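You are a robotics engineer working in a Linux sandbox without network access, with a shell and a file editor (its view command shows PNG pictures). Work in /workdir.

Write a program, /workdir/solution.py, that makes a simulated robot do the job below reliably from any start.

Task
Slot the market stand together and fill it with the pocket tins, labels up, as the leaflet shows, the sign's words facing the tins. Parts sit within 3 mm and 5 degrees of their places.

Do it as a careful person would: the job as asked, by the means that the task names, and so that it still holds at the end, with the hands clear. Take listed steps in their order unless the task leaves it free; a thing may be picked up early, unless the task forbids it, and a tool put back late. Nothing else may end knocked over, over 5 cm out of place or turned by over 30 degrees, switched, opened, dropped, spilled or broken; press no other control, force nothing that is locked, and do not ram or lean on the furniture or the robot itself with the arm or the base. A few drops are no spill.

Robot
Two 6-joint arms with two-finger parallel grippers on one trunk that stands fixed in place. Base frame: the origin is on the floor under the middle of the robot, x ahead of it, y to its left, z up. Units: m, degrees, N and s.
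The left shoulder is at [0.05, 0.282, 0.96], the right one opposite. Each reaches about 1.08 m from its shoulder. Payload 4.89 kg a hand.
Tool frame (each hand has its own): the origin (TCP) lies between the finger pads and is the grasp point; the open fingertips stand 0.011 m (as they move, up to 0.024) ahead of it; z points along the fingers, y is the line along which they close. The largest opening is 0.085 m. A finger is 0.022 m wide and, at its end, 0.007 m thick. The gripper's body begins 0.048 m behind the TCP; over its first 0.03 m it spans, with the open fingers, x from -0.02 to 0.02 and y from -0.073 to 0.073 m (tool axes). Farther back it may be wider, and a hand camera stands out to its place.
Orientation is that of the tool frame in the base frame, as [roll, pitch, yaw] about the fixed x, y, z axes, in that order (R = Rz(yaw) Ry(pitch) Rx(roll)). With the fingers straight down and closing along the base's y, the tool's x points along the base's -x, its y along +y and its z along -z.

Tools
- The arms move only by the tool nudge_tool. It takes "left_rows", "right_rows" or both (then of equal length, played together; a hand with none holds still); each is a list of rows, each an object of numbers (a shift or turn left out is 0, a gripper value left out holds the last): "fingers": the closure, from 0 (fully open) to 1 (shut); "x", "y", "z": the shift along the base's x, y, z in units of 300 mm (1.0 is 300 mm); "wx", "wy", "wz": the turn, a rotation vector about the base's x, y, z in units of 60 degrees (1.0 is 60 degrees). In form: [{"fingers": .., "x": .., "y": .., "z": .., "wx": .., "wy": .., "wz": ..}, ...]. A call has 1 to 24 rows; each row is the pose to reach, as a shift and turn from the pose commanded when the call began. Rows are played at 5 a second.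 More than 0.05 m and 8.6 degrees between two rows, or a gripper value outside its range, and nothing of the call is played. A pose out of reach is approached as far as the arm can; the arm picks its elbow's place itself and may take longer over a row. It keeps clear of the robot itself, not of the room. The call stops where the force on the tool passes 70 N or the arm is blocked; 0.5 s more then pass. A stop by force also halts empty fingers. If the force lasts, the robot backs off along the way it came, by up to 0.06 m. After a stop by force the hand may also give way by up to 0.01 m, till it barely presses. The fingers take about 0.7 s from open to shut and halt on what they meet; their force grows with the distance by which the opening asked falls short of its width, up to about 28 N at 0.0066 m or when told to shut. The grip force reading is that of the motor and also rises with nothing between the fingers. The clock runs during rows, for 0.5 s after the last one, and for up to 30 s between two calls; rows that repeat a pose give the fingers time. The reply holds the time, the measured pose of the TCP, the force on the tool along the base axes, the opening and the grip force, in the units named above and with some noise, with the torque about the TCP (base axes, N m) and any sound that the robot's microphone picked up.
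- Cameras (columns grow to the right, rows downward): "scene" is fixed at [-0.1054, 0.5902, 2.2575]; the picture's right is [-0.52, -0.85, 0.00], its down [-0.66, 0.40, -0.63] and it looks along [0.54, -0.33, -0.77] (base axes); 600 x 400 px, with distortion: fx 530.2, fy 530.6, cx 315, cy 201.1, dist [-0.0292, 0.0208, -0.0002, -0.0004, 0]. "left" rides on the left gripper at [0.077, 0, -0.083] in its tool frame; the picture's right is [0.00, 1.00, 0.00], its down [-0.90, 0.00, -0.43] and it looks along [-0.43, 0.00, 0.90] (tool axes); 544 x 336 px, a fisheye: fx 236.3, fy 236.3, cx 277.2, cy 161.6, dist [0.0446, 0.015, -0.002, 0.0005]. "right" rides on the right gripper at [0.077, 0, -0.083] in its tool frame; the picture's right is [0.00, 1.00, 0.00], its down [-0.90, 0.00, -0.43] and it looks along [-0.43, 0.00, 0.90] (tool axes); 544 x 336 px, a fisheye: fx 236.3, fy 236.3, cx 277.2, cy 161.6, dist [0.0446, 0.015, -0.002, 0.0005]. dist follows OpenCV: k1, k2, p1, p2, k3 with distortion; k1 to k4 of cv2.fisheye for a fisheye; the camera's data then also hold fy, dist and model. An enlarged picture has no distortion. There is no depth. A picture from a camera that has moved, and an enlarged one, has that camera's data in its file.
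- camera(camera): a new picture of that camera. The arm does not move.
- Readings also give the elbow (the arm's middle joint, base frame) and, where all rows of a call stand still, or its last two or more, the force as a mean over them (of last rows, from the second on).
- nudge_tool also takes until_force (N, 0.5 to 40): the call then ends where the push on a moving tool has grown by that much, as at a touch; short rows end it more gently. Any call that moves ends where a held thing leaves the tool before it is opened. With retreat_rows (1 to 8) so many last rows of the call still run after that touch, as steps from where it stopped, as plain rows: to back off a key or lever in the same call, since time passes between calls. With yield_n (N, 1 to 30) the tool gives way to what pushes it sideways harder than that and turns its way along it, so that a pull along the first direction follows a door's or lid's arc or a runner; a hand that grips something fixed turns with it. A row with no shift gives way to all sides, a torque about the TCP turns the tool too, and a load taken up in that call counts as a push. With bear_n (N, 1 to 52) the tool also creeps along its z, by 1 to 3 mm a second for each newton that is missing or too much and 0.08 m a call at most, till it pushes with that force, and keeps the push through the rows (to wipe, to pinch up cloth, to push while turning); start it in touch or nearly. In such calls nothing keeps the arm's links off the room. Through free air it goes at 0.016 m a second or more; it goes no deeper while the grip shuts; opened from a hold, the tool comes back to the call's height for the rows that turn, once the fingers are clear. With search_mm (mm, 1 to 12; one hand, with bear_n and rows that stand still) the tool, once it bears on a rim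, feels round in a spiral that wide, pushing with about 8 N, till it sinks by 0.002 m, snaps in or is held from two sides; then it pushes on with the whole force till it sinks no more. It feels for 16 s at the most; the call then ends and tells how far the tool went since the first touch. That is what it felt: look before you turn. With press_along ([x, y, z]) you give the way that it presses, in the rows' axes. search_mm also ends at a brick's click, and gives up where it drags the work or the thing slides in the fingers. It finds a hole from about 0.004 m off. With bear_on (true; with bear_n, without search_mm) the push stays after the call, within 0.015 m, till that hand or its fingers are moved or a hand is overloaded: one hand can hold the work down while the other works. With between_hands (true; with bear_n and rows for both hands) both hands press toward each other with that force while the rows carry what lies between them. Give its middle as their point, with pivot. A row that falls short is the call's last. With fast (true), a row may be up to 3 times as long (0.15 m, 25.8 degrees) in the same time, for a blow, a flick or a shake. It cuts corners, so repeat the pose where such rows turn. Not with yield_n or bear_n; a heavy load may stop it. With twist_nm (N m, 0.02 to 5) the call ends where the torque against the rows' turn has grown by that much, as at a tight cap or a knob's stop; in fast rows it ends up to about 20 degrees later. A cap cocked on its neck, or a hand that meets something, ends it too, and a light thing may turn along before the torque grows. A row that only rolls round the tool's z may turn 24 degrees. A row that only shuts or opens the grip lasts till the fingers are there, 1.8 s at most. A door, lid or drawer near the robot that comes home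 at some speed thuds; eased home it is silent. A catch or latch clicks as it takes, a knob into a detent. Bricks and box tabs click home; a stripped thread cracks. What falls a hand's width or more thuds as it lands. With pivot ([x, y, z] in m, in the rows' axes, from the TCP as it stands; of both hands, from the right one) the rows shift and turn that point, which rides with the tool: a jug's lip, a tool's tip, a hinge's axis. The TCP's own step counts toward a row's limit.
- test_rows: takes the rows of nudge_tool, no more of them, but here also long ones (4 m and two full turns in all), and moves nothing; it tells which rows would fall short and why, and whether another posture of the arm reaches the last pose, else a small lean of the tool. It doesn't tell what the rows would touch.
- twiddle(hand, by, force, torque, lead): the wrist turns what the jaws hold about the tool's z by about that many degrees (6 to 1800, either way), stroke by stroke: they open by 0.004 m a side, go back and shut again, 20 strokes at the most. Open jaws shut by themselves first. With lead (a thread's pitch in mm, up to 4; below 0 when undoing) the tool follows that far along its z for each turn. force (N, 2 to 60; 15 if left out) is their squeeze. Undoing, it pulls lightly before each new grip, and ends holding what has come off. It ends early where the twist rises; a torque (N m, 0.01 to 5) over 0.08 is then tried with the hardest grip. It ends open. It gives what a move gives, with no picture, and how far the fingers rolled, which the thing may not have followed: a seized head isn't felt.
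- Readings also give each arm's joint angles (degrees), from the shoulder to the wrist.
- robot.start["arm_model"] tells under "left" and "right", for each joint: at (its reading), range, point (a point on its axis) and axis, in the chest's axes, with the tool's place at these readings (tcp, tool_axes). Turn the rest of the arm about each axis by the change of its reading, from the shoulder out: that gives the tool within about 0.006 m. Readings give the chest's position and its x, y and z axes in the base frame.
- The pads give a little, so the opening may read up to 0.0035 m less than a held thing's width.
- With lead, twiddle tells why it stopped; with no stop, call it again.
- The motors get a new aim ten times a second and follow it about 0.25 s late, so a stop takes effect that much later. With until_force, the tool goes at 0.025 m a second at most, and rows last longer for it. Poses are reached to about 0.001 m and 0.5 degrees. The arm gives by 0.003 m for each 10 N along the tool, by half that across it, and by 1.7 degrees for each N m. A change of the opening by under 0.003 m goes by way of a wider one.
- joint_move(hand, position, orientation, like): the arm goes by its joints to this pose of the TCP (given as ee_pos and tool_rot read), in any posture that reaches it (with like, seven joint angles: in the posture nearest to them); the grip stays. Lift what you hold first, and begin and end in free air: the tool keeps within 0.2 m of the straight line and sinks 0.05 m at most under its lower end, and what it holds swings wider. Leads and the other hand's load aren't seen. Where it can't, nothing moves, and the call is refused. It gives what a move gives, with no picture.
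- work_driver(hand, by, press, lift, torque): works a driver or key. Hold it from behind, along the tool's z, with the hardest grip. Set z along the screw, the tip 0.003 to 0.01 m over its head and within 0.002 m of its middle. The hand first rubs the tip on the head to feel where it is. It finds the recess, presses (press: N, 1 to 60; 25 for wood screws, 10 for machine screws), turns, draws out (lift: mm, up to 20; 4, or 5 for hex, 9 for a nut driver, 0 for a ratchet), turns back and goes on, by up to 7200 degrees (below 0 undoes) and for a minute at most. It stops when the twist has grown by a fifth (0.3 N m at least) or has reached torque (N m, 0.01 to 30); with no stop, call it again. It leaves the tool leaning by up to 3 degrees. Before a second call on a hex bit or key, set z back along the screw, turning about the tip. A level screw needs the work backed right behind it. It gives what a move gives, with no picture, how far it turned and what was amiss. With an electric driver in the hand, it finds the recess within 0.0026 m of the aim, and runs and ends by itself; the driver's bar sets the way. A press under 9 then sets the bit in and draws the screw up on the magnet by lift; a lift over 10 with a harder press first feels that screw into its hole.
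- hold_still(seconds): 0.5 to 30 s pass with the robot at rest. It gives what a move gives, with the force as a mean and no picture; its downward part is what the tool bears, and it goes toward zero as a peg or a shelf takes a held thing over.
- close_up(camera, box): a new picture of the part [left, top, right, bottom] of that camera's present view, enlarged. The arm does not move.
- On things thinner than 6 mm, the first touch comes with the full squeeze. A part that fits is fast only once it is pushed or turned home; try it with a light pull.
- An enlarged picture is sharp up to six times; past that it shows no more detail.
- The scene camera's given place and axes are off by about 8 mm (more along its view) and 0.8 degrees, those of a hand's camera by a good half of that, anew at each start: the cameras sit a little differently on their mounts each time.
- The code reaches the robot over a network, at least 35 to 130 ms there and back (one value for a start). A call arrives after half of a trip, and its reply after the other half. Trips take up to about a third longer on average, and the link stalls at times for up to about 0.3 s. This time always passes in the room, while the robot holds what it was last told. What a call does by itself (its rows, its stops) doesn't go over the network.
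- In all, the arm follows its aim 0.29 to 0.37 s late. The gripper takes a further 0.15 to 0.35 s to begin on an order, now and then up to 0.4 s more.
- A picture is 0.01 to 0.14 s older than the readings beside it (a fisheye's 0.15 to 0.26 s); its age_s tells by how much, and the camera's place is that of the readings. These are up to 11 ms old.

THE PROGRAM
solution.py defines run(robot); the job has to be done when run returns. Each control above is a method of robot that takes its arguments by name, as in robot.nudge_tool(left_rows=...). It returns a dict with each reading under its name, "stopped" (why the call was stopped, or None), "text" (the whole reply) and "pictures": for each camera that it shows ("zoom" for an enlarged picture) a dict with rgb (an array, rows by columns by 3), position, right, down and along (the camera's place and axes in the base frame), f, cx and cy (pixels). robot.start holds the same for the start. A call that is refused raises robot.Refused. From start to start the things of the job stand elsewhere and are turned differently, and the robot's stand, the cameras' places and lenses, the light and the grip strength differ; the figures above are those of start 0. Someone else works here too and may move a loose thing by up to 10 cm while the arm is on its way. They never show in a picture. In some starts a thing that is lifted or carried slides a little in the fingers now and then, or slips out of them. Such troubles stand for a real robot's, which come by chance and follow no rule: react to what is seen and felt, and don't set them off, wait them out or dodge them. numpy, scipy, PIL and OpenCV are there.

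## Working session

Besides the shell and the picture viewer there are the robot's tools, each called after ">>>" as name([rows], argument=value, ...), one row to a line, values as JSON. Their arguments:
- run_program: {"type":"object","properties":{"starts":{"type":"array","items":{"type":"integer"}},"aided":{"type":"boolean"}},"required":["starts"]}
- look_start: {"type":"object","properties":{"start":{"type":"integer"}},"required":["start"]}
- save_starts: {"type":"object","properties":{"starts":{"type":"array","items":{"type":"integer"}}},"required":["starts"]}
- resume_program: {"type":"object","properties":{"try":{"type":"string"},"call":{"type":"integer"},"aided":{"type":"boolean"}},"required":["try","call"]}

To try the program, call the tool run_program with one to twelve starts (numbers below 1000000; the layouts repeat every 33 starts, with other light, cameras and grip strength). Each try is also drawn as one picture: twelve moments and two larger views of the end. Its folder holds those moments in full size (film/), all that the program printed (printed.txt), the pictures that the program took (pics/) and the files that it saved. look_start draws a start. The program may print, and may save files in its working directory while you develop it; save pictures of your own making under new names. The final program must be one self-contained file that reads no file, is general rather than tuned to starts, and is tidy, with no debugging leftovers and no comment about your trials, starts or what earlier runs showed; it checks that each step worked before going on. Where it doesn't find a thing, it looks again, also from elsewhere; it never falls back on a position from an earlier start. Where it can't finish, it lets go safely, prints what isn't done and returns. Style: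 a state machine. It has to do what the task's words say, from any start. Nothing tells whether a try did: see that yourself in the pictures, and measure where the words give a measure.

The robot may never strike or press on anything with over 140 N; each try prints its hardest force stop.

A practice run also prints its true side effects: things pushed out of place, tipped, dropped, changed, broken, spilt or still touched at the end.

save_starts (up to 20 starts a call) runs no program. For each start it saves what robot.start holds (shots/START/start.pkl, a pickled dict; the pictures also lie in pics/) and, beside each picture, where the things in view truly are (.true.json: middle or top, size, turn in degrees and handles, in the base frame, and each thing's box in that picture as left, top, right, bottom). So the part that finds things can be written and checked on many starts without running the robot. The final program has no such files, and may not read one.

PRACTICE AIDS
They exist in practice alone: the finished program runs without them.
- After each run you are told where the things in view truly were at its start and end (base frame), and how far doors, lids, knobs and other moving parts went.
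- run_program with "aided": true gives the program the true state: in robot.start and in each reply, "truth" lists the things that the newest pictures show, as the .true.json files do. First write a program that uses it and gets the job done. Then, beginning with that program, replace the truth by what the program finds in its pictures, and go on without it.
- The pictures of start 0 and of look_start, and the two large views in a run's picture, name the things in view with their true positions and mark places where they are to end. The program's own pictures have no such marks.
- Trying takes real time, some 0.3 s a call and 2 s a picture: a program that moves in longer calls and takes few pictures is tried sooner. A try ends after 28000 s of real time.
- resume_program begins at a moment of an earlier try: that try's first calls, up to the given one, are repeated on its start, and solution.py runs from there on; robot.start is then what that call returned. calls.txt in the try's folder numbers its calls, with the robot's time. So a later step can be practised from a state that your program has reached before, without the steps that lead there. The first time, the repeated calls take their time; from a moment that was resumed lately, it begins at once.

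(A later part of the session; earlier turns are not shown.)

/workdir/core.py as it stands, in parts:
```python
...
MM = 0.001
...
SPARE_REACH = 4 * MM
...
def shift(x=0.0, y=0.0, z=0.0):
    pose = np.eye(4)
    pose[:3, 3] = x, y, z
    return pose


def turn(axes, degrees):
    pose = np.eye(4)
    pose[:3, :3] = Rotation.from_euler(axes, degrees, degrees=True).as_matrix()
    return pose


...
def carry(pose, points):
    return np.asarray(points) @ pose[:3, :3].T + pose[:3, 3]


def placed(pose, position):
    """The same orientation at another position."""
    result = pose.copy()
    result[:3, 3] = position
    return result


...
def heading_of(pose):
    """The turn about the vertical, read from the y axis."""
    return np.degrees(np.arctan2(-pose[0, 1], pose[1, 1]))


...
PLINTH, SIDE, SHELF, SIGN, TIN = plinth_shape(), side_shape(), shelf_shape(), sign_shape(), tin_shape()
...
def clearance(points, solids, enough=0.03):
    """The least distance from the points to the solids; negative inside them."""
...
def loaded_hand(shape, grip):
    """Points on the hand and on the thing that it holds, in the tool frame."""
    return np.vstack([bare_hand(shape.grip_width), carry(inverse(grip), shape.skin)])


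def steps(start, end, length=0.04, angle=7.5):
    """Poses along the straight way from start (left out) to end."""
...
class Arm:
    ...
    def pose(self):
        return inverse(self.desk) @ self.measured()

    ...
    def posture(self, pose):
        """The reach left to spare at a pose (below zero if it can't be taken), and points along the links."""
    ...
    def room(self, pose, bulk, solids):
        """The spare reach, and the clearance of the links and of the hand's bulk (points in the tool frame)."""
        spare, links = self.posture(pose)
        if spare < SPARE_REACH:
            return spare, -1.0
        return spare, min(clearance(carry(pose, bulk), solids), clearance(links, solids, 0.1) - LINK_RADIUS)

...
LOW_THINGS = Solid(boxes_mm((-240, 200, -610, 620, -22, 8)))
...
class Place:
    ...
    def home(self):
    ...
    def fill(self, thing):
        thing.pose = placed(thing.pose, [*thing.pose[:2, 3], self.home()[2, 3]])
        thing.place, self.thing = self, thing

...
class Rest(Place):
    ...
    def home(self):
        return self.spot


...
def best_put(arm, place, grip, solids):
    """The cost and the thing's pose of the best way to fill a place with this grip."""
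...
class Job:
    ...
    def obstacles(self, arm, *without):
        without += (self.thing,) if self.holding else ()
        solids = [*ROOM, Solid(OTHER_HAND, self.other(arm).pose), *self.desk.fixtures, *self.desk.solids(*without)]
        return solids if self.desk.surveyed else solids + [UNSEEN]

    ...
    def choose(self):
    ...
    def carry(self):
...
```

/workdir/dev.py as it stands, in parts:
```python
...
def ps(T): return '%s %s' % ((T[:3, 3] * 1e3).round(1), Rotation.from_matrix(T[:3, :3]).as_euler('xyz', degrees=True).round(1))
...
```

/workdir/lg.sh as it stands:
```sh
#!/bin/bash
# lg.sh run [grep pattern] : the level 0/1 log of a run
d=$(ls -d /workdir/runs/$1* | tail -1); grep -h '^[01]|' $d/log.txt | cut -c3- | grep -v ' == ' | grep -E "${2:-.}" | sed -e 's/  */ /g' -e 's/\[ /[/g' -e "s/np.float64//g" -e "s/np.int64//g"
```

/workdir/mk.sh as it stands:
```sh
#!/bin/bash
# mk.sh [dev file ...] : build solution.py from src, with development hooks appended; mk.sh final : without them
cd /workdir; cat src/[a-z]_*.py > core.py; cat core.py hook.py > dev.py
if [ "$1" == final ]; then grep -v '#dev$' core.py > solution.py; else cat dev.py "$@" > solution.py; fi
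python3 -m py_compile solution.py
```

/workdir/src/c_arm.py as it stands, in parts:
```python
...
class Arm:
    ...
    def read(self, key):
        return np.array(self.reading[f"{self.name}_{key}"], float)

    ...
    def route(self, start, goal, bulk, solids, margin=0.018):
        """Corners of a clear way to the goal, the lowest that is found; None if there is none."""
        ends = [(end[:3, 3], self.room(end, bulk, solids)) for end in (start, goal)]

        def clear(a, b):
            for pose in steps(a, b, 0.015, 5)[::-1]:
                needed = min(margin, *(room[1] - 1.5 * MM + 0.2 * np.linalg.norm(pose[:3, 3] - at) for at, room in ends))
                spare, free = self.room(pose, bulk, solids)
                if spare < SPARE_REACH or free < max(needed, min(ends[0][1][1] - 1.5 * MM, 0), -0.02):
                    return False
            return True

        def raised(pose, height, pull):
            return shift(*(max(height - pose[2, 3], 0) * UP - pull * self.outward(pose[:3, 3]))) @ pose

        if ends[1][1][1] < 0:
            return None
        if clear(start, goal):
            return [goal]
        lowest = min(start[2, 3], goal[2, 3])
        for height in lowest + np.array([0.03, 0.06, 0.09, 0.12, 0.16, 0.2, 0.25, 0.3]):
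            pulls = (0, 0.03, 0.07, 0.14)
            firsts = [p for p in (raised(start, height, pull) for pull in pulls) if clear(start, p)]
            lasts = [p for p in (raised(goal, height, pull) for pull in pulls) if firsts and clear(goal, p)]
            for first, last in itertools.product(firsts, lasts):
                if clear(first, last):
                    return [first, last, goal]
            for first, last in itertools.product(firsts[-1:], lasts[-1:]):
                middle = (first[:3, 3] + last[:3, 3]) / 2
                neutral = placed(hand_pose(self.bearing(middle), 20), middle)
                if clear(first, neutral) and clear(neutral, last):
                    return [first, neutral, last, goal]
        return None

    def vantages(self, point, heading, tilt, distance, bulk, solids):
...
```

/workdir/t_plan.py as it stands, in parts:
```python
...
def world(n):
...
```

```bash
        for spot, swing in near + [(spot, swing) for spot in MORE_SPOTS]:
            self.scout(spot, swing, 0.33)
            if len(self.desk.loose(*wanted)) > known:
                break
        self.last_seen = None
        return State.CHOOSE

    def lose_track(self):
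        self.last_seen = self.thing.middle
        self.desk.things.remove(self.thing)
        return State.SEARCH

    # Taking a thing.

    def choose(self):
        self.place = next((place for place in self.desk.places if not place.thing), None)
        if self.place is None:
            return State.REVIEW
        self.place.tries += 1
        if self.place.tries > MOST_TRIES:
            return State.FINISH
        best, last_arm = np.inf, self.arm
        for thing in self.desk.loose(self.place.shape, self.place.colour):
            for arm in self.nearest_arms(thing.middle):
                reach = np.linalg.norm((carry(arm.desk, thing.middle) - arm.base)[:2])
                extra = 0.6 * (arm is not last_arm) + 12 * max(0, reach - 0.7)
                extra += 25 * (0.6 - abs(thing.pose[1, 3])) * (thing.shape is SHELF)
                if arm.calibrated:
                    cost, tool = plan_grasp(arm, thing, self.place, self.obstacles(arm, thing), best - extra)
                    if tool is not None:
                        best, self.arm, self.thing, self.grip = cost + extra, arm, thing, inverse(thing.pose) @ tool
        log(self.place.name, "cost %.1f" % best, best < np.inf and (self.arm.name, ps(self.thing.pose), ps(self.grip)))  #dev
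        return State.INSPECT if best < np.inf else State.SEARCH

    def inspect(self):
        """Look at the thing from one side, and settle on the grasp."""
        arm, thing = self.arm, self.thing
        facing = wrap(heading_of(thing.pose @ self.grip) - arm.bearing(thing.middle))
        swing = facing - np.copysign(45, facing)
        small = thing.shape is TIN
        view = self.view(arm, thing.middle, swing, 10, 0.19 if small else 0.28, 0.08 if small else 0.14)
        fit = view and self.desk.refind(thing, view)
        log("inspect", fit and (ps(fit.pose), round(fit.support, 2), fit.count))  #dev
        if not fit or not fit.good() or (small and label_of(fit.pose, view) != thing.colour):
            return self.lose_track()
        thing.pose, self.sighting = faced(fit.pose, view) if thing.shape is SIGN else fit.pose, view
        if self.place.holds(thing.pose):
            self.place.fill(thing)
            return State.CHOOSE
        self.desk.notice(TIN, view, thing.middle, 0.1)
        _, tool = plan_grasp(arm, thing, self.place, self.obstacles(arm, thing))
        if tool is None:
            return State.CHOOSE
        self.grip = inverse(thing.pose) @ tool
        return State.APPROACH

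    def approach(self):
        arm, thing = self.arm, self.thing
        if not self.travel(arm, back(thing.pose @ self.grip, STANDOFF), thing.shape.grip_width + PLAY[thing.shape]):
            return State.CHOOSE
        view = arm.look(thing.outline(0.01))
        sigma = (3, 3, 3, 6, 6, 0) if thing.shape is TIN else (3, 3, 3, 1, 1, 2)
        fit = fit_pose(thing.shape, thing.pose, [self.sighting, view], sigma, 2 * MM, self.desk.solids(thing))
        log("approach", ps(fit.pose), np.round(fit.shares, 2) * 100, fit.count, ps(self.grip))  #dev
        if not fit.good():
            return self.lose_track()
        thing.pose = fit.pose
        return State.GRASP

    def grasps_it(self):
        return abs(self.arm.opening - self.thing.shape.grip_width) < 3.5 * MM

    def grasp(self):
        arm, thing = self.arm, self.thing
        tool = thing.pose @ self.grip
        arm.creep(back(tool, 0.03))
        stopped = arm.feel(tool, 6, 0.004)
        log("grasp", stopped, ps(inverse(tool) @ arm.pose), arm.force)  #dev
        if gap_between(arm.pose, tool)[0] < 3 * MM:
            arm.set_fingers(0)
            log("closed", arm.opening * 1e3, arm.read("grip_force"), arm.force)  #dev
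            self.holding = self.grasps_it()
        if not self.holding:
            self.withdraw(PLAY[thing.shape])
            return self.lose_track()
        self.grip, self.origin = inverse(thing.pose) @ arm.pose, thing.pose
        arm.follow([shift(z=LIFT) @ arm.target], length=0.008)
        log("lifted", arm.opening * 1e3, arm.force)  #dev
        return State.CARRY

    def withdraw(self, play):
        self.arm.set_fingers(self.thing.shape.grip_width + play)
        self.holding = False
        self.arm.follow([back(self.arm.target, STANDOFF)], length=0.015)

    # Putting it in its place.

    def over_place(self, height):
        """The tool's pose that holds the thing this high over its place."""
        return shift(z=height) @ self.place.home() @ self.seat_pose @ self.grip

    def put_back(self):
        if isinstance(self.place, Rest):
            return State.FINISH
        self.place = Rest(self.thing.shape, self.origin)
        return State.CARRY

    def carry(self):
        arm, place = self.arm, self.place
        if not self.grasps_it():
            return State.RECOVER
        cost, seat = best_put(arm, place, self.grip, self.obstacles(arm))
        self.seat_pose, self.misses, self.looks = inverse(place.home()) @ seat, [], 0
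        log("carry", place.name, round(cost, 1), ps(self.seat_pose))  #dev
        return State.ALIGN if self.travel(arm, self.over_place(place.depth + HOVER)) else self.put_back()

    def refit_grip(self, view):
        """Find how the thing now lies in the fingers; tells whether the view shows it there."""
        thing, solids = self.thing, self.desk.solids(self.thing)
        sigma = (4, 4, 4, 4, 4, 0) if thing.shape is TIN else (4, 1, 4, 1, 4, 1)
        fit = fit_pose(thing.shape, view.tool @ inverse(self.grip), [view], sigma, 3 * MM, solids)
        for drop, swivel in itertools.product((0, 0.005, 0.01), range(-15, 16, 5)):
            guess = shift(z=-drop) @ view.tool @ turn("y", swivel) @ inverse(self.grip)
            other = fit_pose(thing.shape, guess, [view], sigma, 3 * MM, solids)
            if other.count > 1.15 * fit.count and other.support > fit.support + 0.08:
                fit = other
        log("in hand", ps(self.grip @ inverse(view.tool) @ fit.pose), round(fit.support, 2), fit.count)  #dev
        if fit.good(0.5, 20):
            self.grip, thing.pose = inverse(fit.pose) @ view.tool, fit.pose
        return fit.good(0.5, 20)

    def refit_supports(self, view):
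        """Find where the things under the place now are; tells whether the view bears them out."""
        found = not self.place.below
        for support in (below.thing for below in self.place.below):
            sigma = (1, 1, 0, 0.4, 0, 0.2) if support.shape is SIDE else (1, 1, 0, 0, 0, 0.3)
            fit = fit_pose(support.shape, support.pose, [view], sigma, 2 * MM, self.desk.solids(support))
            log("  support", ps(inverse(support.pose) @ fit.pose), round(fit.support, 2), fit.count)  #dev
            if fit.good():
                support.pose = fit.pose
            found |= fit.good() or not fit.shares
        return found

    def align(self):
        arm, thing, place = self.arm, self.thing, self.place
        self.looks += 1
        if self.looks > 6:
            return self.put_back()
        for _ in range(3):
            if not self.grasps_it():
                return State.RECOVER
            thing.pose, before = arm.pose @ inverse(self.grip), self.over_place(0)
            view = arm.look(np.vstack([thing.outline(0.03), carry(place.home(), thing.shape.skin)]))
            self.refit_grip(view)
            if not self.refit_supports(view) and self.looks == 1 and self.follow_stand(arm):
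                return State.CARRY
            distance, angle = gap_between(before, self.over_place(0))
            if distance < 2 * MM and angle < 1.5:
                break
            arm.creep(self.over_place(place.depth + HOVER / 2))
        return State.SEAT

    def seat(self):
        """Lower the thing till it touches; while that is on its place's rim, lift it a little and try beside."""
        arm, place = self.arm, self.place
        height, seated = place.depth + 2.5 * MM, min(3 * MM, place.depth / 2)
        if place.shape is SIGN and tilt_of(self.seat_pose) > 3:
            seated = 9.5 * MM  # leaning, it wedges once its notches have taken, and slides home when let go
        for _ in range(PECKS):
            aside = shift(*next_aim(self.misses, SLACK[place.shape]))
            lifted = max(arm.target[2, 3], self.over_place(height)[2, 3])
            arm.creep(placed(arm.target, [*arm.target[:2, 3], lifted]), aside @ self.over_place(height))
            arm.feel(aside @ self.over_place(-3 * MM), 4, 1.5 * MM)
            offset = (arm.pose - self.over_place(0))[:3, 3]
            if seated < offset[2] < place.depth - 4 * MM:
                arm.feel(shift(z=-offset[2] - 3 * MM) @ arm.target, 9, 1.5 * MM)
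                offset = (arm.pose - self.over_place(0))[:3, 3]
            log("peck", aside[:2, 3] * 1e3, offset * 1e3, np.degrees(rotation_between(self.over_place(0), arm.pose)), arm.force)  #dev
            if not self.grasps_it():
                return State.RECOVER
            if offset[2] < seated:
                return State.RELEASE
            self.misses.append(offset[:2])
            height = offset[2] + 2.5 * MM
        arm.creep(shift(z=place.depth + HOVER / 2 - offset[2]) @ arm.target)
        return State.ALIGN

    def release(self):
        self.thing.pose = self.arm.pose @ inverse(self.grip)
        self.withdraw(RELEASE_PLAY)
        return State.CHOOSE if isinstance(self.place, Rest) else State.VERIFY

    def verify(self):
        arm, thing, place = self.arm, self.thing, self.place
        small, solids = thing.shape is TIN, self.desk.solids(thing)
        guesses = [placed(thing.pose, place.home()[:3, 3]), shift(z=place.depth / 2) @ thing.pose]
        views = [arm.look(thing.outline(0.02))]
        for swing in (None, 0, 50) if small else (0, 50):
            view = swing is not None and self.view(arm, thing.middle, swing, 15, *((0.19, 0.05) if small else (0.3, 0.14)))
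            views += [view] if view else []
            fits = [fit_pose(thing.shape, guess, views, (3, 3, 3, 5, 5, 0 if small else 2), 4 * MM, solids) for guess in guesses]
            fit = max(fits, key=lambda fit: fit.count)
            log("verify", ps(inverse(place.home()) @ fit.pose), np.round(fit.shares, 2) * 100, fit.count)  #dev
            if fit.good(0.5) and place.holds(fit.pose):
                thing.pose = fit.pose
                place.fill(thing)
                return State.CHOOSE
        if not fit.good(0.5):
            return self.lose_track()
        thing.pose = fit.pose
        return State.CHOOSE

    # When things go wrong, and the end.

    def recover(self):
        """After a move was stopped or a thing was lost: back off, and see what the hand still holds."""
        arm = self.arm
        self.halts += 1
        lost = self.holding and not self.grasps_it()
        if lost:
            self.thing.pose, self.holding = arm.pose @ inverse(self.grip), False
        arm.play(steps(arm.target, shift(z=0.03) @ arm.target, 0.01))
        if self.halts > 12:
            return State.FINISH
        if lost:
            return self.lose_track()
        if not self.desk.surveyed:
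            return State.CALIBRATE
        return State.CARRY if self.holding else State.CHOOSE

    def review(self):
        """Look the whole stand over once more."""
        point = carry(self.desk.plinth.pose, (0, 0, 0.07))
        views = [view for view in (self.view(self.arm, point, swing, 20, 0.33, 0.17) for swing in (-20, 20)) if view]
        for place in self.desk.places:
            thing = place.thing
            sigma = (2, 2, 2, 3, 3, 0 if thing.shape is TIN else 1)
            fit = fit_pose(thing.shape, thing.pose, views, sigma, 2 * MM, self.desk.solids(thing))
            log("review", place.name, ps(inverse(place.home()) @ fit.pose), np.round(fit.shares, 2) * 100, fit.count, place.holds(fit.pose))  #dev
        return State.FINISH

    def finish(self):
        if self.holding:
            self.withdraw(RELEASE_PLAY)
        for arm in self.arms:
            self.park(arm)
        undone = [place.name for place in self.desk.places if not place.thing]
        print("Not done: " + ", ".join(undone) if undone else "The stand is assembled and filled.")
        return State.DONE


def run(robot):
    job = Job(robot)
    while job.state is not State.DONE:
        job.step()
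E
python3 - <<'E'
def sub(path, old, new, count=1):
    s=open(path).read(); assert old in s, (path, old[:60]); open(path,'w').write(s.replace(old,new,count))
c='/workdir/src/c_arm.py'
sub(c,'''    """A move through free air was stopped."""
''','''    """A move through free air was stopped."""

    def __init__(self, arm, reason):
        super().__init__(reason)
        self.arm = arm
''')
sub(c,'raise Halted(stopped)','raise Halted(self, stopped)')
E
cat > t_plan.py <<'E'
from t_dry import *
def world(n):
    f,job=setup(n); D=job.desk; P=job.arms[0].desk; B=inverse(P)
    for t in truth(n):
        nm=t['name']; c=np.array(t['centre'])
        if 'side' in nm: T=B@shift(c[0],c[1],.749)@turn('z',t['yaw']+90); T=placed(turn('z',(heading_of(T)+90)%180-90),T[:3,3]); D.add(Thing(SIDE,T))
        elif 'shelf' in nm: D.add(Thing(SHELF,B@shift(c[0],c[1],.757)@turn('z',t['yaw'])))
        elif 'sign' in nm: T=B@shift(c[0],c[1],.749)@turn('z',t['yaw']); T=placed(turn('z',(heading_of(T)+90)%180-90),T[:3,3]); D.add(Thing(SIGN,T))
        elif nm.endswith('tin'): D.add(Thing(TIN,B@shift(c[0],c[1],c[2]-.0095),nm.split()[0]))
    D.surveyed=True
    for a in job.arms:
        a.calibrated=np.linalg.norm(a.desk[:2,3]-a.base[:2])<1.03; job.park(a)
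    return f,job
if __name__=='__main__':
  brief=sys.argv[1]=='-b'
  for n in map(int,sys.argv[1+brief:]):
    f,job=world(n); D=job.desk; print('start',n,len(D.things),end=' ' if brief else '\n')
    for place in D.places:
        t=time.time()
        if job.choose() is not State.INSPECT:
            print('  ',place.name,'NONE',len(D.loose(place.shape,place.colour)),end=' ' if brief else '\n'); place.thing=Thing(place.shape,place.home()); continue
        arm,thing,grip=job.arm,job.thing,job.grip; tool=thing.pose@grip; job.park(job.other(arm))
        c0=best_pick(arm,thing,grip,job.obstacles(arm,thing))[0]
        c,seat=best_put(arm,place,grip,job.obstacles(arm,thing)); put=seat@grip
        r=arm.route(shift(z=LIFT)@tool,shift(z=place.depth+HOVER)@put,loaded_hand(thing.shape,grip),job.obstacles(arm,thing)+[LOW_THINGS])
        line='  %-17s %-5s %.1f+%.1f from %s off %s head %.0f->%.0f tilt %.0f lean %.0f spare %.3f %.3f route %s %.1fs'%(place.name,arm.name,c0,c,(thing.pose[:2,3]*1e3).round(),(grip[:3,3]*1e3).round(),wrap(heading_of(tool)),heading_of(put),np.degrees(np.arcsin(-tool[2,0])),tilt_of(seat),arm.posture(tool)[0],arm.posture(put)[0],r and len(r),time.time()-t)
        if not brief: print(line)
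        elif not r or c0>7 or (c>7 and place.shape is not SIGN): print('\n'+line,end='')
        thing.pose=placed(turn('z',heading_of(seat)),place.home()[:3,3]); place.fill(thing)
    print()
E
./mk.sh && python3 t_plan.py 0 8
```

```text
start 0 15
  left side         right 0.2+0.8 from [  -1. -422.] off [26.  0. 82.] head 0->-0 tilt 25 lean 0 spare 0.218 0.039 route 3 0.6s
  right side        right 0.0+0.2 from [  -1. -370.] off [26.  0. 82.] head 0->-0 tilt 15 lean 0 spare 0.179 0.105 route 3 0.0s
  lowest shelf      left  0.0+0.6 from [ -7. 389.] off [ 0.  0. 16.] head -2->-90 tilt 0 lean 0 spare 0.155 0.096 route 3 0.2s
  middle shelf      left  0.1+0.6 from [-11. 311.] off [ 0.  0. 17.] head -2->-90 tilt 5 lean 0 spare 0.174 0.052 route 3 0.2s
  top shelf         left  3.4+0.6 from [-14. 233.] off [ 0.  0. 19.] head -2->-90 tilt 35 lean 0 spare 0.261 0.046 route 3 0.5s
  calendula tin 1   right 0.0+0.1 from [-188. -256.] off [-2. -0. 31.] head 15->30 tilt 10 lean 0 spare 0.362 0.105 route 3 0.3s
  calendula tin 2   right 0.1+0.0 from [-179. -329.] off [-2. -0. 31.] head 15->30 tilt 10 lean 0 spare 0.368 0.137 route 3 0.2s
  calendula tin 3   right 0.3+0.1 from [  75. -192.] off [-1. -1. 31.] head 45->30 tilt 10 lean 0 spare 0.080 0.166 route 3 0.2s
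  comfrey tin 1     right 0.1+0.1 from [-109. -170.] off [-2. -1. 31.] head 30->30 tilt 10 lean 0 spare 0.256 0.052 route 3 0.2s
  comfrey tin 2     right 0.1+0.0 from [ -30. -186.] off [-2. -1. 31.] head 30->30 tilt 10 lean 0 spare 0.185 0.082 route 3 0.2s
  comfrey tin 3     right 0.3+0.1 from [  75. -252.] off [-1. -1. 31.] head 45->30 tilt 10 lean 0 spare 0.092 0.109 route 3 0.2s
  lavender tin 1    left  0.0+0.3 from [-177.   25.] off [-2.  1. 31.] head -30->-0 tilt 10 lean 0 spare 0.254 0.049 route 3 0.6s
  lavender tin 2    right 0.1+0.0 from [ -79. -299.] off [-3. -1. 31.] head 15->30 tilt 15 lean 0 spare 0.283 0.048 route 3 0.3s
  lavender tin 3    right 0.1+0.3 from [  75. -312.] off [-2.  0. 31.] head 0->-0 tilt 10 lean 0 spare 0.109 0.048 route 3 0.2s
  sign              left  0.3+4.5 from [-17. 163.] off [-20.   0.  46.] head -2->-90 tilt 45 lean 0 spare 0.277 0.017 route 3 3.7s

start 8 15
  left side         right 0.2+0.8 from [  -1. -370.] off [26.  0. 82.] head 0->-0 tilt 30 lean 0 spare 0.184 0.038 route 3 0.1s
  right side        right 0.0+0.2 from [  -1. -422.] off [26.  0. 82.] head 0->-0 tilt 15 lean 0 spare 0.129 0.076 route 3 0.0s
  lowest shelf      left  0.0+0.6 from [-10. 409.] off [ 0.  0. 18.] head -4->-90 tilt 10 lean 0 spare 0.148 0.049 route 3 0.2s
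  middle shelf      left  0.1+1.2 from [-16. 331.] off [ 0.  0. 19.] head -4->-90 tilt 35 lean 0 spare 0.225 0.039 route 3 0.4s
  top shelf         right 6.9+3.5 from [-21. 254.] off [-15.   0.  18.] head -4->90 tilt 45 lean 0 spare 0.012 0.025 route 3 0.5s
  calendula tin 1   right 0.1+0.0 from [-182. -120.] off [-2. -0. 31.] head 15->30 tilt 10 lean 0 spare 0.279 0.088 route 3 0.4s
  calendula tin 2   right 0.1+0.1 from [-198. -283.] off [-2. -0. 31.] head 15->30 tilt 10 lean 0 spare 0.337 0.116 route 3 0.3s
  calendula tin 3   right 0.4+0.1 from [  -5. -252.] off [-1. -1. 31.] head 45->15 tilt 10 lean 0 spare 0.129 0.141 route 3 0.2s
  comfrey tin 1     right 0.0+0.0 from [-194.   55.] off [-3. -1. 31.] head 30->30 tilt 15 lean 0 spare 0.227 0.055 route 3 0.9s
  comfrey tin 2     right 0.0+0.1 from [  -5. -312.] off [-2.  0. 31.] head 0->30 tilt 10 lean 0 spare 0.144 0.060 route 3 0.3s
  comfrey tin 3     right 0.7+0.1 from [ -82. -152.] off [-0. -2. 31.] head 75->30 tilt 10 lean 0 spare 0.171 0.082 route 3 0.3s
  lavender tin 1    right 0.0+0.2 from [-152. -211.] off [-3. -1. 31.] head 15->15 tilt 15 lean 0 spare 0.298 0.045 route 3 0.5s
  lavender tin 2    right 0.1+0.1 from [ -85. -293.] off [-4.  0. 32.] head 0->30 tilt 20 lean 0 spare 0.264 0.044 route 3 0.8s
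  lavender tin 3    right 0.0+0.6 from [ -19. -190.] off [-5. -1. 32.] head 15->30 tilt 25 lean 0 spare 0.199 0.039 route 3 0.7s
  sign              left  0.2+24.6 from [-27. 184.] off [-100.    0.   58.] head -4->-90 tilt 60 lean 10 spare 0.312 0.013 route 3 3.0s
```

```bash
cd /workdir && (python3 t_plan.py -b $(seq 1 16) > /tmp/p1.txt 2>&1 & python3 t_plan.py -b $(seq 17 32) > /tmp/p2.txt 2>&1; wait); cat /tmp/p1.txt /tmp/p2.txt | cut -c1-170
```

```text
start 1 15 
start 2 15 
start 3 15 
start 4 15 
start 5 15 
start 6 15 
start 7 15 
start 8 15 
start 9 15 
start 10 15 
start 11 15 
start 12 15 
start 13 15 
start 14 15 
start 15 15 
start 16 15 
start 17 15 
start 18 15 
start 19 15 
start 20 15 
start 21 15 
start 22 15 
  calendula tin 3   right 1.1+0.0 from [   3. -477.] off [-1.  2. 35.] head -60->30 tilt 10 lean 0 spare 0.168 0.165 route None 0.7s
start 23 15 
start 24 15 
start 25 15 
start 26 15 
start 27 15 
start 28 15 
start 29 15 
start 30 15 
start 31 15 
start 32 15 
```

```bash
cd /workdir && cat > t1.py <<'E'
from t_plan import *
f,job=world(22); D=job.desk
for place in D.places[:8]:
    job.choose(); arm,thing,grip=job.arm,job.thing,job.grip; tool=thing.pose@grip
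    c,seat=best_put(arm,place,grip,job.obstacles(arm,thing)); put=seat@grip
    if place is D.places[7]: break
    thing.pose=placed(turn('z',heading_of(seat)),place.home()[:3,3]); place.fill(thing)
S=job.obstacles(arm,thing)+[LOW_THINGS]; B=loaded_hand(TIN,grip)
for h in (0.04,0.07,0.1,0.15,0.2,0.3):
    T=shift(z=h)@tool; print(h,np.array(arm.room(T,B,S))*1e3, clearance(arm.posture(T)[1],S,.2)*1e3, clearance(carry(T,B),S,.1)*1e3)
print(ps(tool),ps(put), np.array(arm.room(shift(z=.0275)@put,B,S))*1e3)
for p in steps(shift(z=.16)@tool,shift(z=.12)@put,0.05,10): print(np.array(arm.room(p,B,S))*1e3,end='')
E
python3 t1.py
```

```text
0.04 [163.9   9.5] 74.41013016685183 9.500000000000028
0.07 [159.5  12.4] 74.41013016685183 39.50000000000004
0.1 [153.7  12.4] 74.41013016685183 69.50000000000003
0.15 [141.3  12.4] 74.41013016685183 100.0
0.2 [125.5  12.4] 74.41013016685183 100.0
0.3 [84.6 12.4] 74.41013016685183 100.0
[   2.  -475.3   12.4] [180.  10. 120.] [-65.7 -61.   60.4] [ 180.   10. -150.] [161.3  10.1]
[151.3  30. ][161.1  30. ][167.7  30. ][171.1  30. ][171.2  30. ][168.1  30. ][161.7  30. ][152.1  30. ][139.4  30. ]
```

```bash
cd /workdir && python3 - <<'E'
def sub(path, old, new, count=1):
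    s=open(path).read(); assert old in s, (path, old[:60]); open(path,'w').write(s.replace(old,new,count))
c='/workdir/src/c_arm.py'
sub(c,'''        ends = [(end[:3, 3], self.room(end, bulk, solids)) for end in (start, goal)]
''','''        ends = [(end[:3, 3], self.room(end, bulk, solids)[1]) for end in (start, goal)]
''')
sub(c,'''                needed = min(margin, *(room[1] - 1.5 * MM + 0.2 * np.linalg.norm(pose[:3, 3] - at) for at, room in ends))
                spare, free = self.room(pose, bulk, solids)
                if spare < SPARE_REACH or free < max(needed, min(ends[0][1][1] - 1.5 * MM, 0), -0.02):
''','''                needed = min(margin, *(max(free, -0.01) - 1.5 * MM + 0.2 * np.linalg.norm(pose[:3, 3] - at) for at, free in ends))
                if self.room(pose, bulk, solids)[1] < needed:
''')
sub(c,'if ends[1][1][1] < 0:','if ends[1][1] < 0:')
sub(c,'''                    return [first, neutral, last, goal]
        return None
''','''                    return [first, neutral, last, goal]
        return self.route(start, goal, bulk, solids, margin / 2) if margin > 0.005 else None
''')
E
./mk.sh; python3 t_plan.py -b 22
```

```text
start 22 15 
```

>>> run_program(starts=[0,8,14,5])

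```text
start 0: the program ran to its end; ended at 1160 s after 552 calls; force stops 0; side effects: none; picture: runs/014_start0/film.png
truly, at the start (base frame, m): stand plinth middle [0.838, 0.002, 0.751], turned -90.0 degrees; stepped side middle [0.837, -0.368, 0.825], turned -90.0 degrees; stepped side middle [0.837, -0.42, 0.825], turned -90.0 degrees; tin shelf middle [0.831, 0.391, 0.762], turned -2.0 degrees; calendula pocket tin middle [0.659, -0.327, 0.749], turned 8.0 degrees; calendula pocket tin middle [0.65, -0.254, 0.749], turned -79.0 degrees; calendula pocket tin middle [0.913, -0.19, 0.758], turned -16.0 degrees; tin shelf middle [0.827, 0.313, 0.762], turned -2.0 degrees; comfrey pocket tin middle [0.729, -0.168, 0.758], turned 1.0 degrees; comfrey pocket tin middle [0.808, -0.184, 0.758], turned 25.0 degrees; comfrey pocket tin middle [0.913, -0.25, 0.758], turned 84.0 degrees; tin shelf middle [0.824, 0.235, 0.762], turned -2.0 degrees; lavender pocket tin middle [0.661, 0.027, 0.749], turned -20.0 degrees; lavender pocket tin middle [0.759, -0.297, 0.758], turned 113.0 degrees; lavender pocket tin middle [0.913, -0.31, 0.758], turned -176.0 degrees; green sign middle [0.821, 0.165, 0.78], turned -2.0 degrees
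truly, at the end (base frame, m): stand plinth middle [0.837, 0.002, 0.751], turned -90.0 degrees; stepped side middle [0.844, -0.096, 0.824], turned -90.0 degrees; stepped side middle [0.844, 0.099, 0.824], turned -90.0 degrees; tin shelf middle [0.773, 0.002, 0.787], turned -90.0 degrees; calendula pocket tin middle [0.773, 0.002, 0.797], turned 23.0 degrees; calendula pocket tin middle [0.771, 0.062, 0.797], turned -63.0 degrees; calendula pocket tin middle [0.774, -0.058, 0.797], turned -78.0 degrees; tin shelf middle [0.83, 0.001, 0.817], turned -90.0 degrees; comfrey pocket tin middle [0.83, 0.06, 0.827], turned 2.0 degrees; comfrey pocket tin middle [0.831, 0.0, 0.827], turned 24.0 degrees; comfrey pocket tin middle [0.83, -0.06, 0.827], turned 69.0 degrees; tin shelf middle [0.888, 0.001, 0.847], turned -90.0 degrees; lavender pocket tin middle [0.887, 0.001, 0.857], turned -16.0 degrees; lavender pocket tin middle [0.888, 0.06, 0.857], turned 129.0 degrees; lavender pocket tin middle [0.887, -0.058, 0.857], turned 169.0 degrees; green sign middle [0.801, 0.142, 0.779], turned -2.0 degrees
Not done: sign
552 1160s cpu 216 s

start 8: the program ran to its end; ended at 1013 s after 468 calls; force stops 0; side effects: none; picture: runs/014_start8/film.png
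truly, at the start (base frame, m): stand plinth middle [0.888, -0.048, 0.751], turned -90.0 degrees; stepped side middle [0.887, -0.418, 0.825], turned -90.0 degrees; stepped side middle [0.887, -0.47, 0.825], turned -90.0 degrees; tin shelf middle [0.878, 0.361, 0.762], turned -4.0 degrees; calendula pocket tin middle [0.883, -0.3, 0.758], turned -90.0 degrees; calendula pocket tin middle [0.69, -0.331, 0.749], turned -94.0 degrees; calendula pocket tin middle [0.706, -0.168, 0.749], turned 157.0 degrees; tin shelf middle [0.872, 0.283, 0.762], turned -4.0 degrees; comfrey pocket tin middle [0.806, -0.2, 0.756], turned 83.0 degrees; comfrey pocket tin middle [0.883, -0.36, 0.758], turned 47.0 degrees; comfrey pocket tin middle [0.694, 0.007, 0.749], turned -100.0 degrees; tin shelf middle [0.867, 0.206, 0.762], turned -4.0 degrees; lavender pocket tin middle [0.869, -0.238, 0.758], turned -83.0 degrees; lavender pocket tin middle [0.736, -0.259, 0.755], turned -120.0 degrees; lavender pocket tin middle [0.803, -0.341, 0.758], turned -55.0 degrees; green sign middle [0.861, 0.136, 0.78], turned -4.0 degrees
truly, at the end (base frame, m): stand plinth middle [0.888, -0.048, 0.751], turned -90.0 degrees; stepped side middle [0.895, 0.05, 0.824], turned -90.0 degrees; stepped side middle [0.894, -0.146, 0.824], turned -90.0 degrees; tin shelf middle [0.823, -0.048, 0.787], turned -90.0 degrees; calendula pocket tin middle [0.824, -0.107, 0.797], turned -105.0 degrees; calendula pocket tin middle [0.823, -0.048, 0.797], turned -79.0 degrees; calendula pocket tin middle [0.823, 0.012, 0.797], turned 173.0 degrees; tin shelf middle [0.881, -0.049, 0.817], turned -90.0 degrees; comfrey pocket tin middle [0.881, -0.109, 0.827], turned 21.0 degrees; comfrey pocket tin middle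 [0.881, -0.049, 0.827], turned 61.0 degrees; comfrey pocket tin middle [0.881, 0.011, 0.827], turned -101.0 degrees; tin shelf middle [0.939, -0.048, 0.847], turned -90.0 degrees; lavender pocket tin middle [0.938, -0.108, 0.857], turned -82.0 degrees; lavender pocket tin middle [0.938, 0.012, 0.857], turned -106.0 degrees; lavender pocket tin middle [0.939, -0.048, 0.857], turned -25.0 degrees; green sign middle [0.982, -0.048, 0.899], turned -90.0 degrees
Not done: sign
468 1013s cpu 260 s

start 14: the program ran to its end; ended at 427 s after 238 calls; force stops 0; side effects: none; picture: runs/014_start14/film.png
truly, at the start (base frame, m): stand plinth middle [0.629, -0.556, 0.751], turned -135.0 degrees; stepped side middle [0.364, -0.824, 0.825], turned -135.0 degrees; stepped side middle [0.327, -0.861, 0.825], turned -135.0 degrees; tin shelf middle [0.894, -0.271, 0.762], turned -44.0 degrees; calendula pocket tin middle [0.445, -0.738, 0.758], turned -135.0 degrees; calendula pocket tin middle [0.279, -0.691, 0.754], turned 10.0 degrees; calendula pocket tin middle [0.474, -0.688, 0.758], turned -55.0 degrees; tin shelf middle [0.841, -0.328, 0.762], turned -44.0 degrees; comfrey pocket tin middle [0.31, -0.61, 0.749], turned -151.0 degrees; comfrey pocket tin middle [0.384, -0.538, 0.749], turned 170.0 degrees; comfrey pocket tin middle [0.501, -0.794, 0.758], turned 39.0 degrees; tin shelf middle [0.787, -0.384, 0.762], turned -44.0 degrees; lavender pocket tin middle [0.445, -0.613, 0.758], turned 177.0 degrees; lavender pocket tin middle [0.379, -0.649, 0.758], turned 131.0 degrees; lavender pocket tin middle [0.459, -0.837, 0.758], turned 139.0 degrees; green sign middle [0.738, -0.435, 0.78], turned -44.0 degrees
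truly, at the end (base frame, m): stand plinth middle [0.629, -0.556, 0.751], turned -135.0 degrees; stepped side middle [0.703, -0.492, 0.824], turned -135.0 degrees; stepped side middle [0.565, -0.63, 0.824], turned -135.0 degrees; tin shelf middle [0.585, -0.511, 0.787], turned 45.0 degrees; calendula pocket tin middle [0.542, -0.552, 0.797], turned -75.0 degrees; calendula pocket tin middle [0.271, -0.671, 0.76], turned -21.0 degrees; calendula pocket tin middle [0.584, -0.512, 0.797], turned -40.0 degrees; tin shelf middle [0.625, -0.551, 0.817], turned 45.0 degrees; comfrey pocket tin middle [0.31, -0.61, 0.749], turned -151.0 degrees; comfrey pocket tin middle [0.384, -0.538, 0.749], turned 170.0 degrees; comfrey pocket tin middle [0.501, -0.794, 0.758], turned 39.0 degrees; tin shelf middle [0.666, -0.592, 0.847], turned 45.0 degrees; lavender pocket tin middle [0.445, -0.613, 0.758], turned 177.0 degrees; lavender pocket tin middle [0.379, -0.649, 0.758], turned 131.0 degrees; lavender pocket tin middle [0.459, -0.837, 0.758], turned 139.0 degrees; green sign middle [0.738, -0.435, 0.78], turned -44.0 degrees
Not done: calendula tin 3, comfrey tin 1, comfrey tin 2, comfrey tin 3, lavender tin 1, lavender tin 2, lavender tin 3, sign
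238 427s cpu 51 s

start 5: the program ran to its end; ended at 563 s after 289 calls; force stops 0; side effects: none; picture: runs/014_start5/film.png
truly, at the start (base frame, m): stand plinth middle [0.662, 0.523, 0.751], turned -45.0 degrees; stepped side middle [0.923, 0.261, 0.825], turned -45.0 degrees; stepped side middle [0.96, 0.224, 0.825], turned -45.0 degrees; tin shelf middle [0.369, 0.785, 0.762], turned 44.0 degrees; calendula pocket tin middle [0.837, 0.342, 0.758], turned -45.0 degrees; calendula pocket tin middle [0.822, 0.243, 0.758], turned -8.0 degrees; calendula pocket tin middle [0.601, 0.335, 0.749], turned 86.0 degrees; tin shelf middle [0.423, 0.729, 0.762], turned 44.0 degrees; comfrey pocket tin middle [0.704, 0.216, 0.749], turned 100.0 degrees; comfrey pocket tin middle [0.795, 0.167, 0.754], turned 131.0 degrees; comfrey pocket tin middle [0.682, 0.294, 0.756], turned 161.0 degrees; tin shelf middle [0.478, 0.673, 0.762], turned 44.0 degrees; lavender pocket tin middle [0.794, 0.384, 0.758], turned 155.0 degrees; lavender pocket tin middle [0.78, 0.285, 0.758], turned -168.0 degrees; lavender pocket tin middle [0.936, 0.356, 0.758], turned -131.0 degrees; green sign middle [0.527, 0.623, 0.78], turned 44.0 degrees
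truly, at the end (base frame, m): stand plinth middle [0.662, 0.523, 0.751], turned -45.0 degrees; stepped side middle [0.598, 0.598, 0.824], turned -45.0 degrees; stepped side middle [0.737, 0.459, 0.824], turned -45.0 degrees; tin shelf middle [0.617, 0.478, 0.787], turned -45.0 degrees; calendula pocket tin middle [0.617, 0.477, 0.797], turned -30.0 degrees; calendula pocket tin middle [0.659, 0.435, 0.797], turned 20.0 degrees; calendula pocket tin middle [0.575, 0.52, 0.797], turned 116.0 degrees; tin shelf middle [0.658, 0.519, 0.817], turned -45.0 degrees; comfrey pocket tin middle [0.615, 0.56, 0.827], turned 130.0 degrees; comfrey pocket tin middle [0.701, 0.476, 0.827], turned 160.0 degrees; comfrey pocket tin middle [0.658, 0.518, 0.827], turned -168.0 degrees; tin shelf middle [0.699, 0.56, 0.847], turned -45.0 degrees; lavender pocket tin middle [0.699, 0.559, 0.857], turned 170.0 degrees; lavender pocket tin middle [0.658, 0.602, 0.857], turned -108.0 degrees; lavender pocket tin middle [0.742, 0.518, 0.857], turned -117.0 degrees; green sign middle [0.729, 0.591, 0.899], turned -45.0 degrees
The stand is assembled and filled.
289 563s cpu 56 s
```

```bash
cd /workdir; echo START0; ./lg.sh 014_start0 | sed -n '/^[0-9]* [0-9]*s sign cost/,$p' | head -32 | cut -c1-230; echo START8; ./lg.sh 014_start8 | sed -n '/^[0-9]* [0-9]*s sign cost/,$p' | head -30 | cut -c1-230; echo START14;  ./lg.sh 014_start14 | sed -n '/calendula tin 3 cost/,$p' | head -24 | cut -c1-230
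```

```text
START0
272 538s sign cost 11.8 ('left', '[-17.6 162. -12.1] [-0.1 0. -2.4]', '[-60. 0. 46.] [-180. 45. -180.]')
275 550s inspect ('[-17.7 163.8 -12.6] [-0. 0.2 -2.6]', (0.81), (158))
275 550s sign face 1.0 184.0 156.0
277 556s approach [-17.6 163.8 -13. ] [0.2 -0. -2.4] [81. 85.] 280 [-20. 0. 46.] [-180. 45. -180.]
279 561s grasp None [0. -2.9 -0.6] [-0.1 0.1 -0.2] [-0.9 0.5 -0.3]
280 563s closed 6.1000000000000005 26.5 [0.4 1.6 0.7]
281 565s lifted 6.1000000000000005 [-0.4 0.1 -1.3]
281 565s carry sign 4.0 [0. 0. 0.] [0. 0. 0.]
284 572s in hand [-0. -0. -10.] [0.3 -0.1 0.9] 0.91 61
284 572s support [0. 0. 0.] [0. 0. 0.] 0.0 0
284 572s support [0.1 -0.1 0. ] [0. -0. 0.] 0.63 55
286 574s in hand [-0.1 0.2 -0. ] [0.2 0. 0.1] 0.91 61
286 574s support [0. 0. 0.] [0. 0. 0.] 0.0 0
286 574s support [-0.2 -0.1 0. ] [-0. 0. 0.] 0.61 51
289 581s peck [0. 0.] [0.4 -0.7 25.6] [-0.2 0.1 0.1] [0.2 -0.6 0.4]
292 587s peck [0. 0.2] [1.2 -1. 15.1] [-0.4 -0.1 -0.2] [1. 0.6 0.2]
295 592s peck [0. 0.4] [0.6 -0.6 15.1] [-0.4 -0.2 -0.3] [0.3 0.5 1.2]
298 598s peck [-0.2 0.4] [0.4 -0.1 15.2] [-0.4 -0.3 -0.2] [1.1 0.6 1. ]
301 603s peck [-0.2 0.6] [0.3 0.4 15. ] [-0.3 -0.3 -0.1] [2. 0. 0.]
304 608s peck [-1. 0.4] [-0.7 0.2 15.6] [-0.2 -0.4 -0.4] [2.2 1. 1.5]
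307 613s peck [0. 1.2] [0.4 1.4 15.6] [-0.3 -0.4 -0.2] [2.2 0.6 1.2]
309 615s in hand [0.5 0.5 0.4] [1. 0. -0.3] 0.91 59
309 615s support [0.4 -0.1 0. ] [0. 0. -0.] 0.0 1
309 615s support [0.1 -0.2 0. ] [0. -0. 0.] 0.56 57
311 620s peck [-1.6 -0.6] [-1.9 0.2 31.6] [-0.1 0.1 -0.1] [0.2 0.5 2.3]
313 623s peck [-1.4 -1. ] [-1.9 -1.2 31.6] [-0.1 0.1 -0.2] [0.8 -0.1 0.5]
315 626s peck [1.6 0.6] [1.5 0.1 30.5] [-0.5 0.1 -0.1] [0.3 0.9 0.9]
318 632s peck [-1. 1.2] [-1.4 0.4 25.3] [-0.3 -0.1 0. ] [0.2 1.2 1.4]
321 637s peck [-0.8 1.4] [-0.5 1.1 25. ] [-0.3 -0.1 0. ] [0.8 -0.3 1.5]
324 642s peck [-0.2 -1.8] [-0.4 -1.5 25.3] [-0.3 -0. -0. ] [0.4 1.2 1. ]
327 650s peck [1.8 1.2] [2.5 -0.1 5.4] [-0.2 -0. 0.2] [0.3 0.3 0.2]
329 652s in hand [13.6 -0.4 8.4] [-0.6 -12.8 0.4] 0.7 69
START8
298 565s sign cost 43.0 ('left', '[-28.6 183.7 -13.5] [0. 0.1 -4.4]', '[-100. 0. 58.] [180. 60. 180.]')
301 576s inspect ('[-27.7 184.5 -13.2] [0.1 -0.1 -4.3]', (0.9), (175))
301 576s sign face 1.0 137.0 114.0
303 583s approach [-27.6 184.4 -13.7] [0.3 -0.2 -4.2] [88. 98.] 232 [-100. 0. 58.] [180. 60. 180.]
305 587s grasp None [0.5 -0.1 0.5] [-0.4 -0.1 0.3] [-0.2 0.6 0.3]
306 589s closed 5.8 25.0 [-0.2 -1.5 0.1]
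307 591s lifted 5.8 [0.2 -0.1 -1. ]
307 591s carry sign 28.3 [-0. 4.8 0.5] [12. 0.1 0. ]
310 598s in hand [-1.3 -0.1 0.1] [0.9 -0.7 -0.7] 1.0 70
310 598s support [-0.3 1.2 -0. ] [-0.4 0. 0. ] 0.72 78
310 598s support [0.8 -0.3 0. ] [0.1 -0. 0. ] 0.78 85
313 606s peck [0. 0.] [0.3 0.4 17.3] [-0.9 -0.3 -0. ] [-1.6 -0. 1.9]
316 612s peck [-0.2 -0.4] [-0.2 0.2 9. ] [-0.9 0.2 0.2] [-2.1 -0. 1.3]
321 621s verify [0.2 0.7 -1.6] [11.8 -0.1 0. ] [47. 50.] 145
323 623s verify [-0.3 1.1 -1.9] [12.7 0.1 0. ] [41. 37. 39.] 208
340 667s found sign [-237.3 24. -12.9] [1.4 -0. -89.9] 0.65 110
340 667s sign cost 28.4 ('right', '[-237.3 24. -12.9] [1.4 -0. -89.9]', '[80. -0. 46.] [180. 55. -0.]')
342 680s inspect ('[-241.5 24. -13.6] [1.4 -0. -89.5]', (0.13), (36))
348 692s found sign [-237. 108. -13.2] [1.4 -0. -90. ] 0.62 118
348 692s sign cost 28.4 ('right', '[-237. 108. -13.2] [1.4 -0. -90. ]', '[80. 0. 46.] [180. 55. -0.]')
350 705s inspect ('[-241.3 108. -13.9] [1.4 -0. -90. ]', (0.13), (36))
377 771s sign cost inf False
386 793s found sign [-236.5 -205.7 -13. ] [-0.5 0. -89.6] 0.73 121
386 793s sign cost 30.6 ('right', '[-236.5 -205.7 -13. ] [-0.5 0. -89.6]', '[40. -0. 46.] [180. 45. -0.]')
388 805s inspect ('[-240.4 -205.7 -13.6] [-0.5 -0. -89.3]', (0.09), (26))
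413 862s sign cost inf False
424 890s found sign [-236.5 -23.7 -13. ] [0.5 -0. -89.8] 0.71 117
424 890s sign cost 27.7 ('right', '[-236.5 -23.7 -13. ] [0.5 -0. -89.8]', '[80. 0. 46.] [180. 55. -0.]')
426 901s inspect ('[-236.5 -23.7 -13. ] [0.5 -0. -89.8]', (0.0), (0))
440 937s found sign [-235.9 -205.8 -13. ] [-0.4 0. -89.7] 0.73 123
START14
227 400s calendula tin 3 cost 2.2 ('right', '[-151.7 -345.3 -14.3] [-2.4 -7.3 0.2]', '[2.8 0.7 31.4] [180. 15. 15.]')
230 407s inspect ('[-149.5 -344. -17.8] [-0.6 -16.4 0.4]', (1.0), (56))
232 411s approach [-149.3 -343.5 -17. ] [-0.5 -16.6 0.4] [100. 100.] 113 [4.8 1.3 31.9] [180. 25. 15.]
234 415s grasp None [-0.1 -0.3 0.4] [-0.1 -0.1 -0.2] [-0.3 0.3 0.3]
235 417s closed 39.9 43.7 [-0.4 0.8 0.4]
236 419s lifted 39.9 [-0.3 -0.1 0.1]
236 419s carry calendula tin 3 0.1 [0. 0. 0.] [0. 0. -165.]
236 419s carry rest 1.6 [0. 0. 0.] [0. 0. 0.]
238 427s cpu 51 s
```

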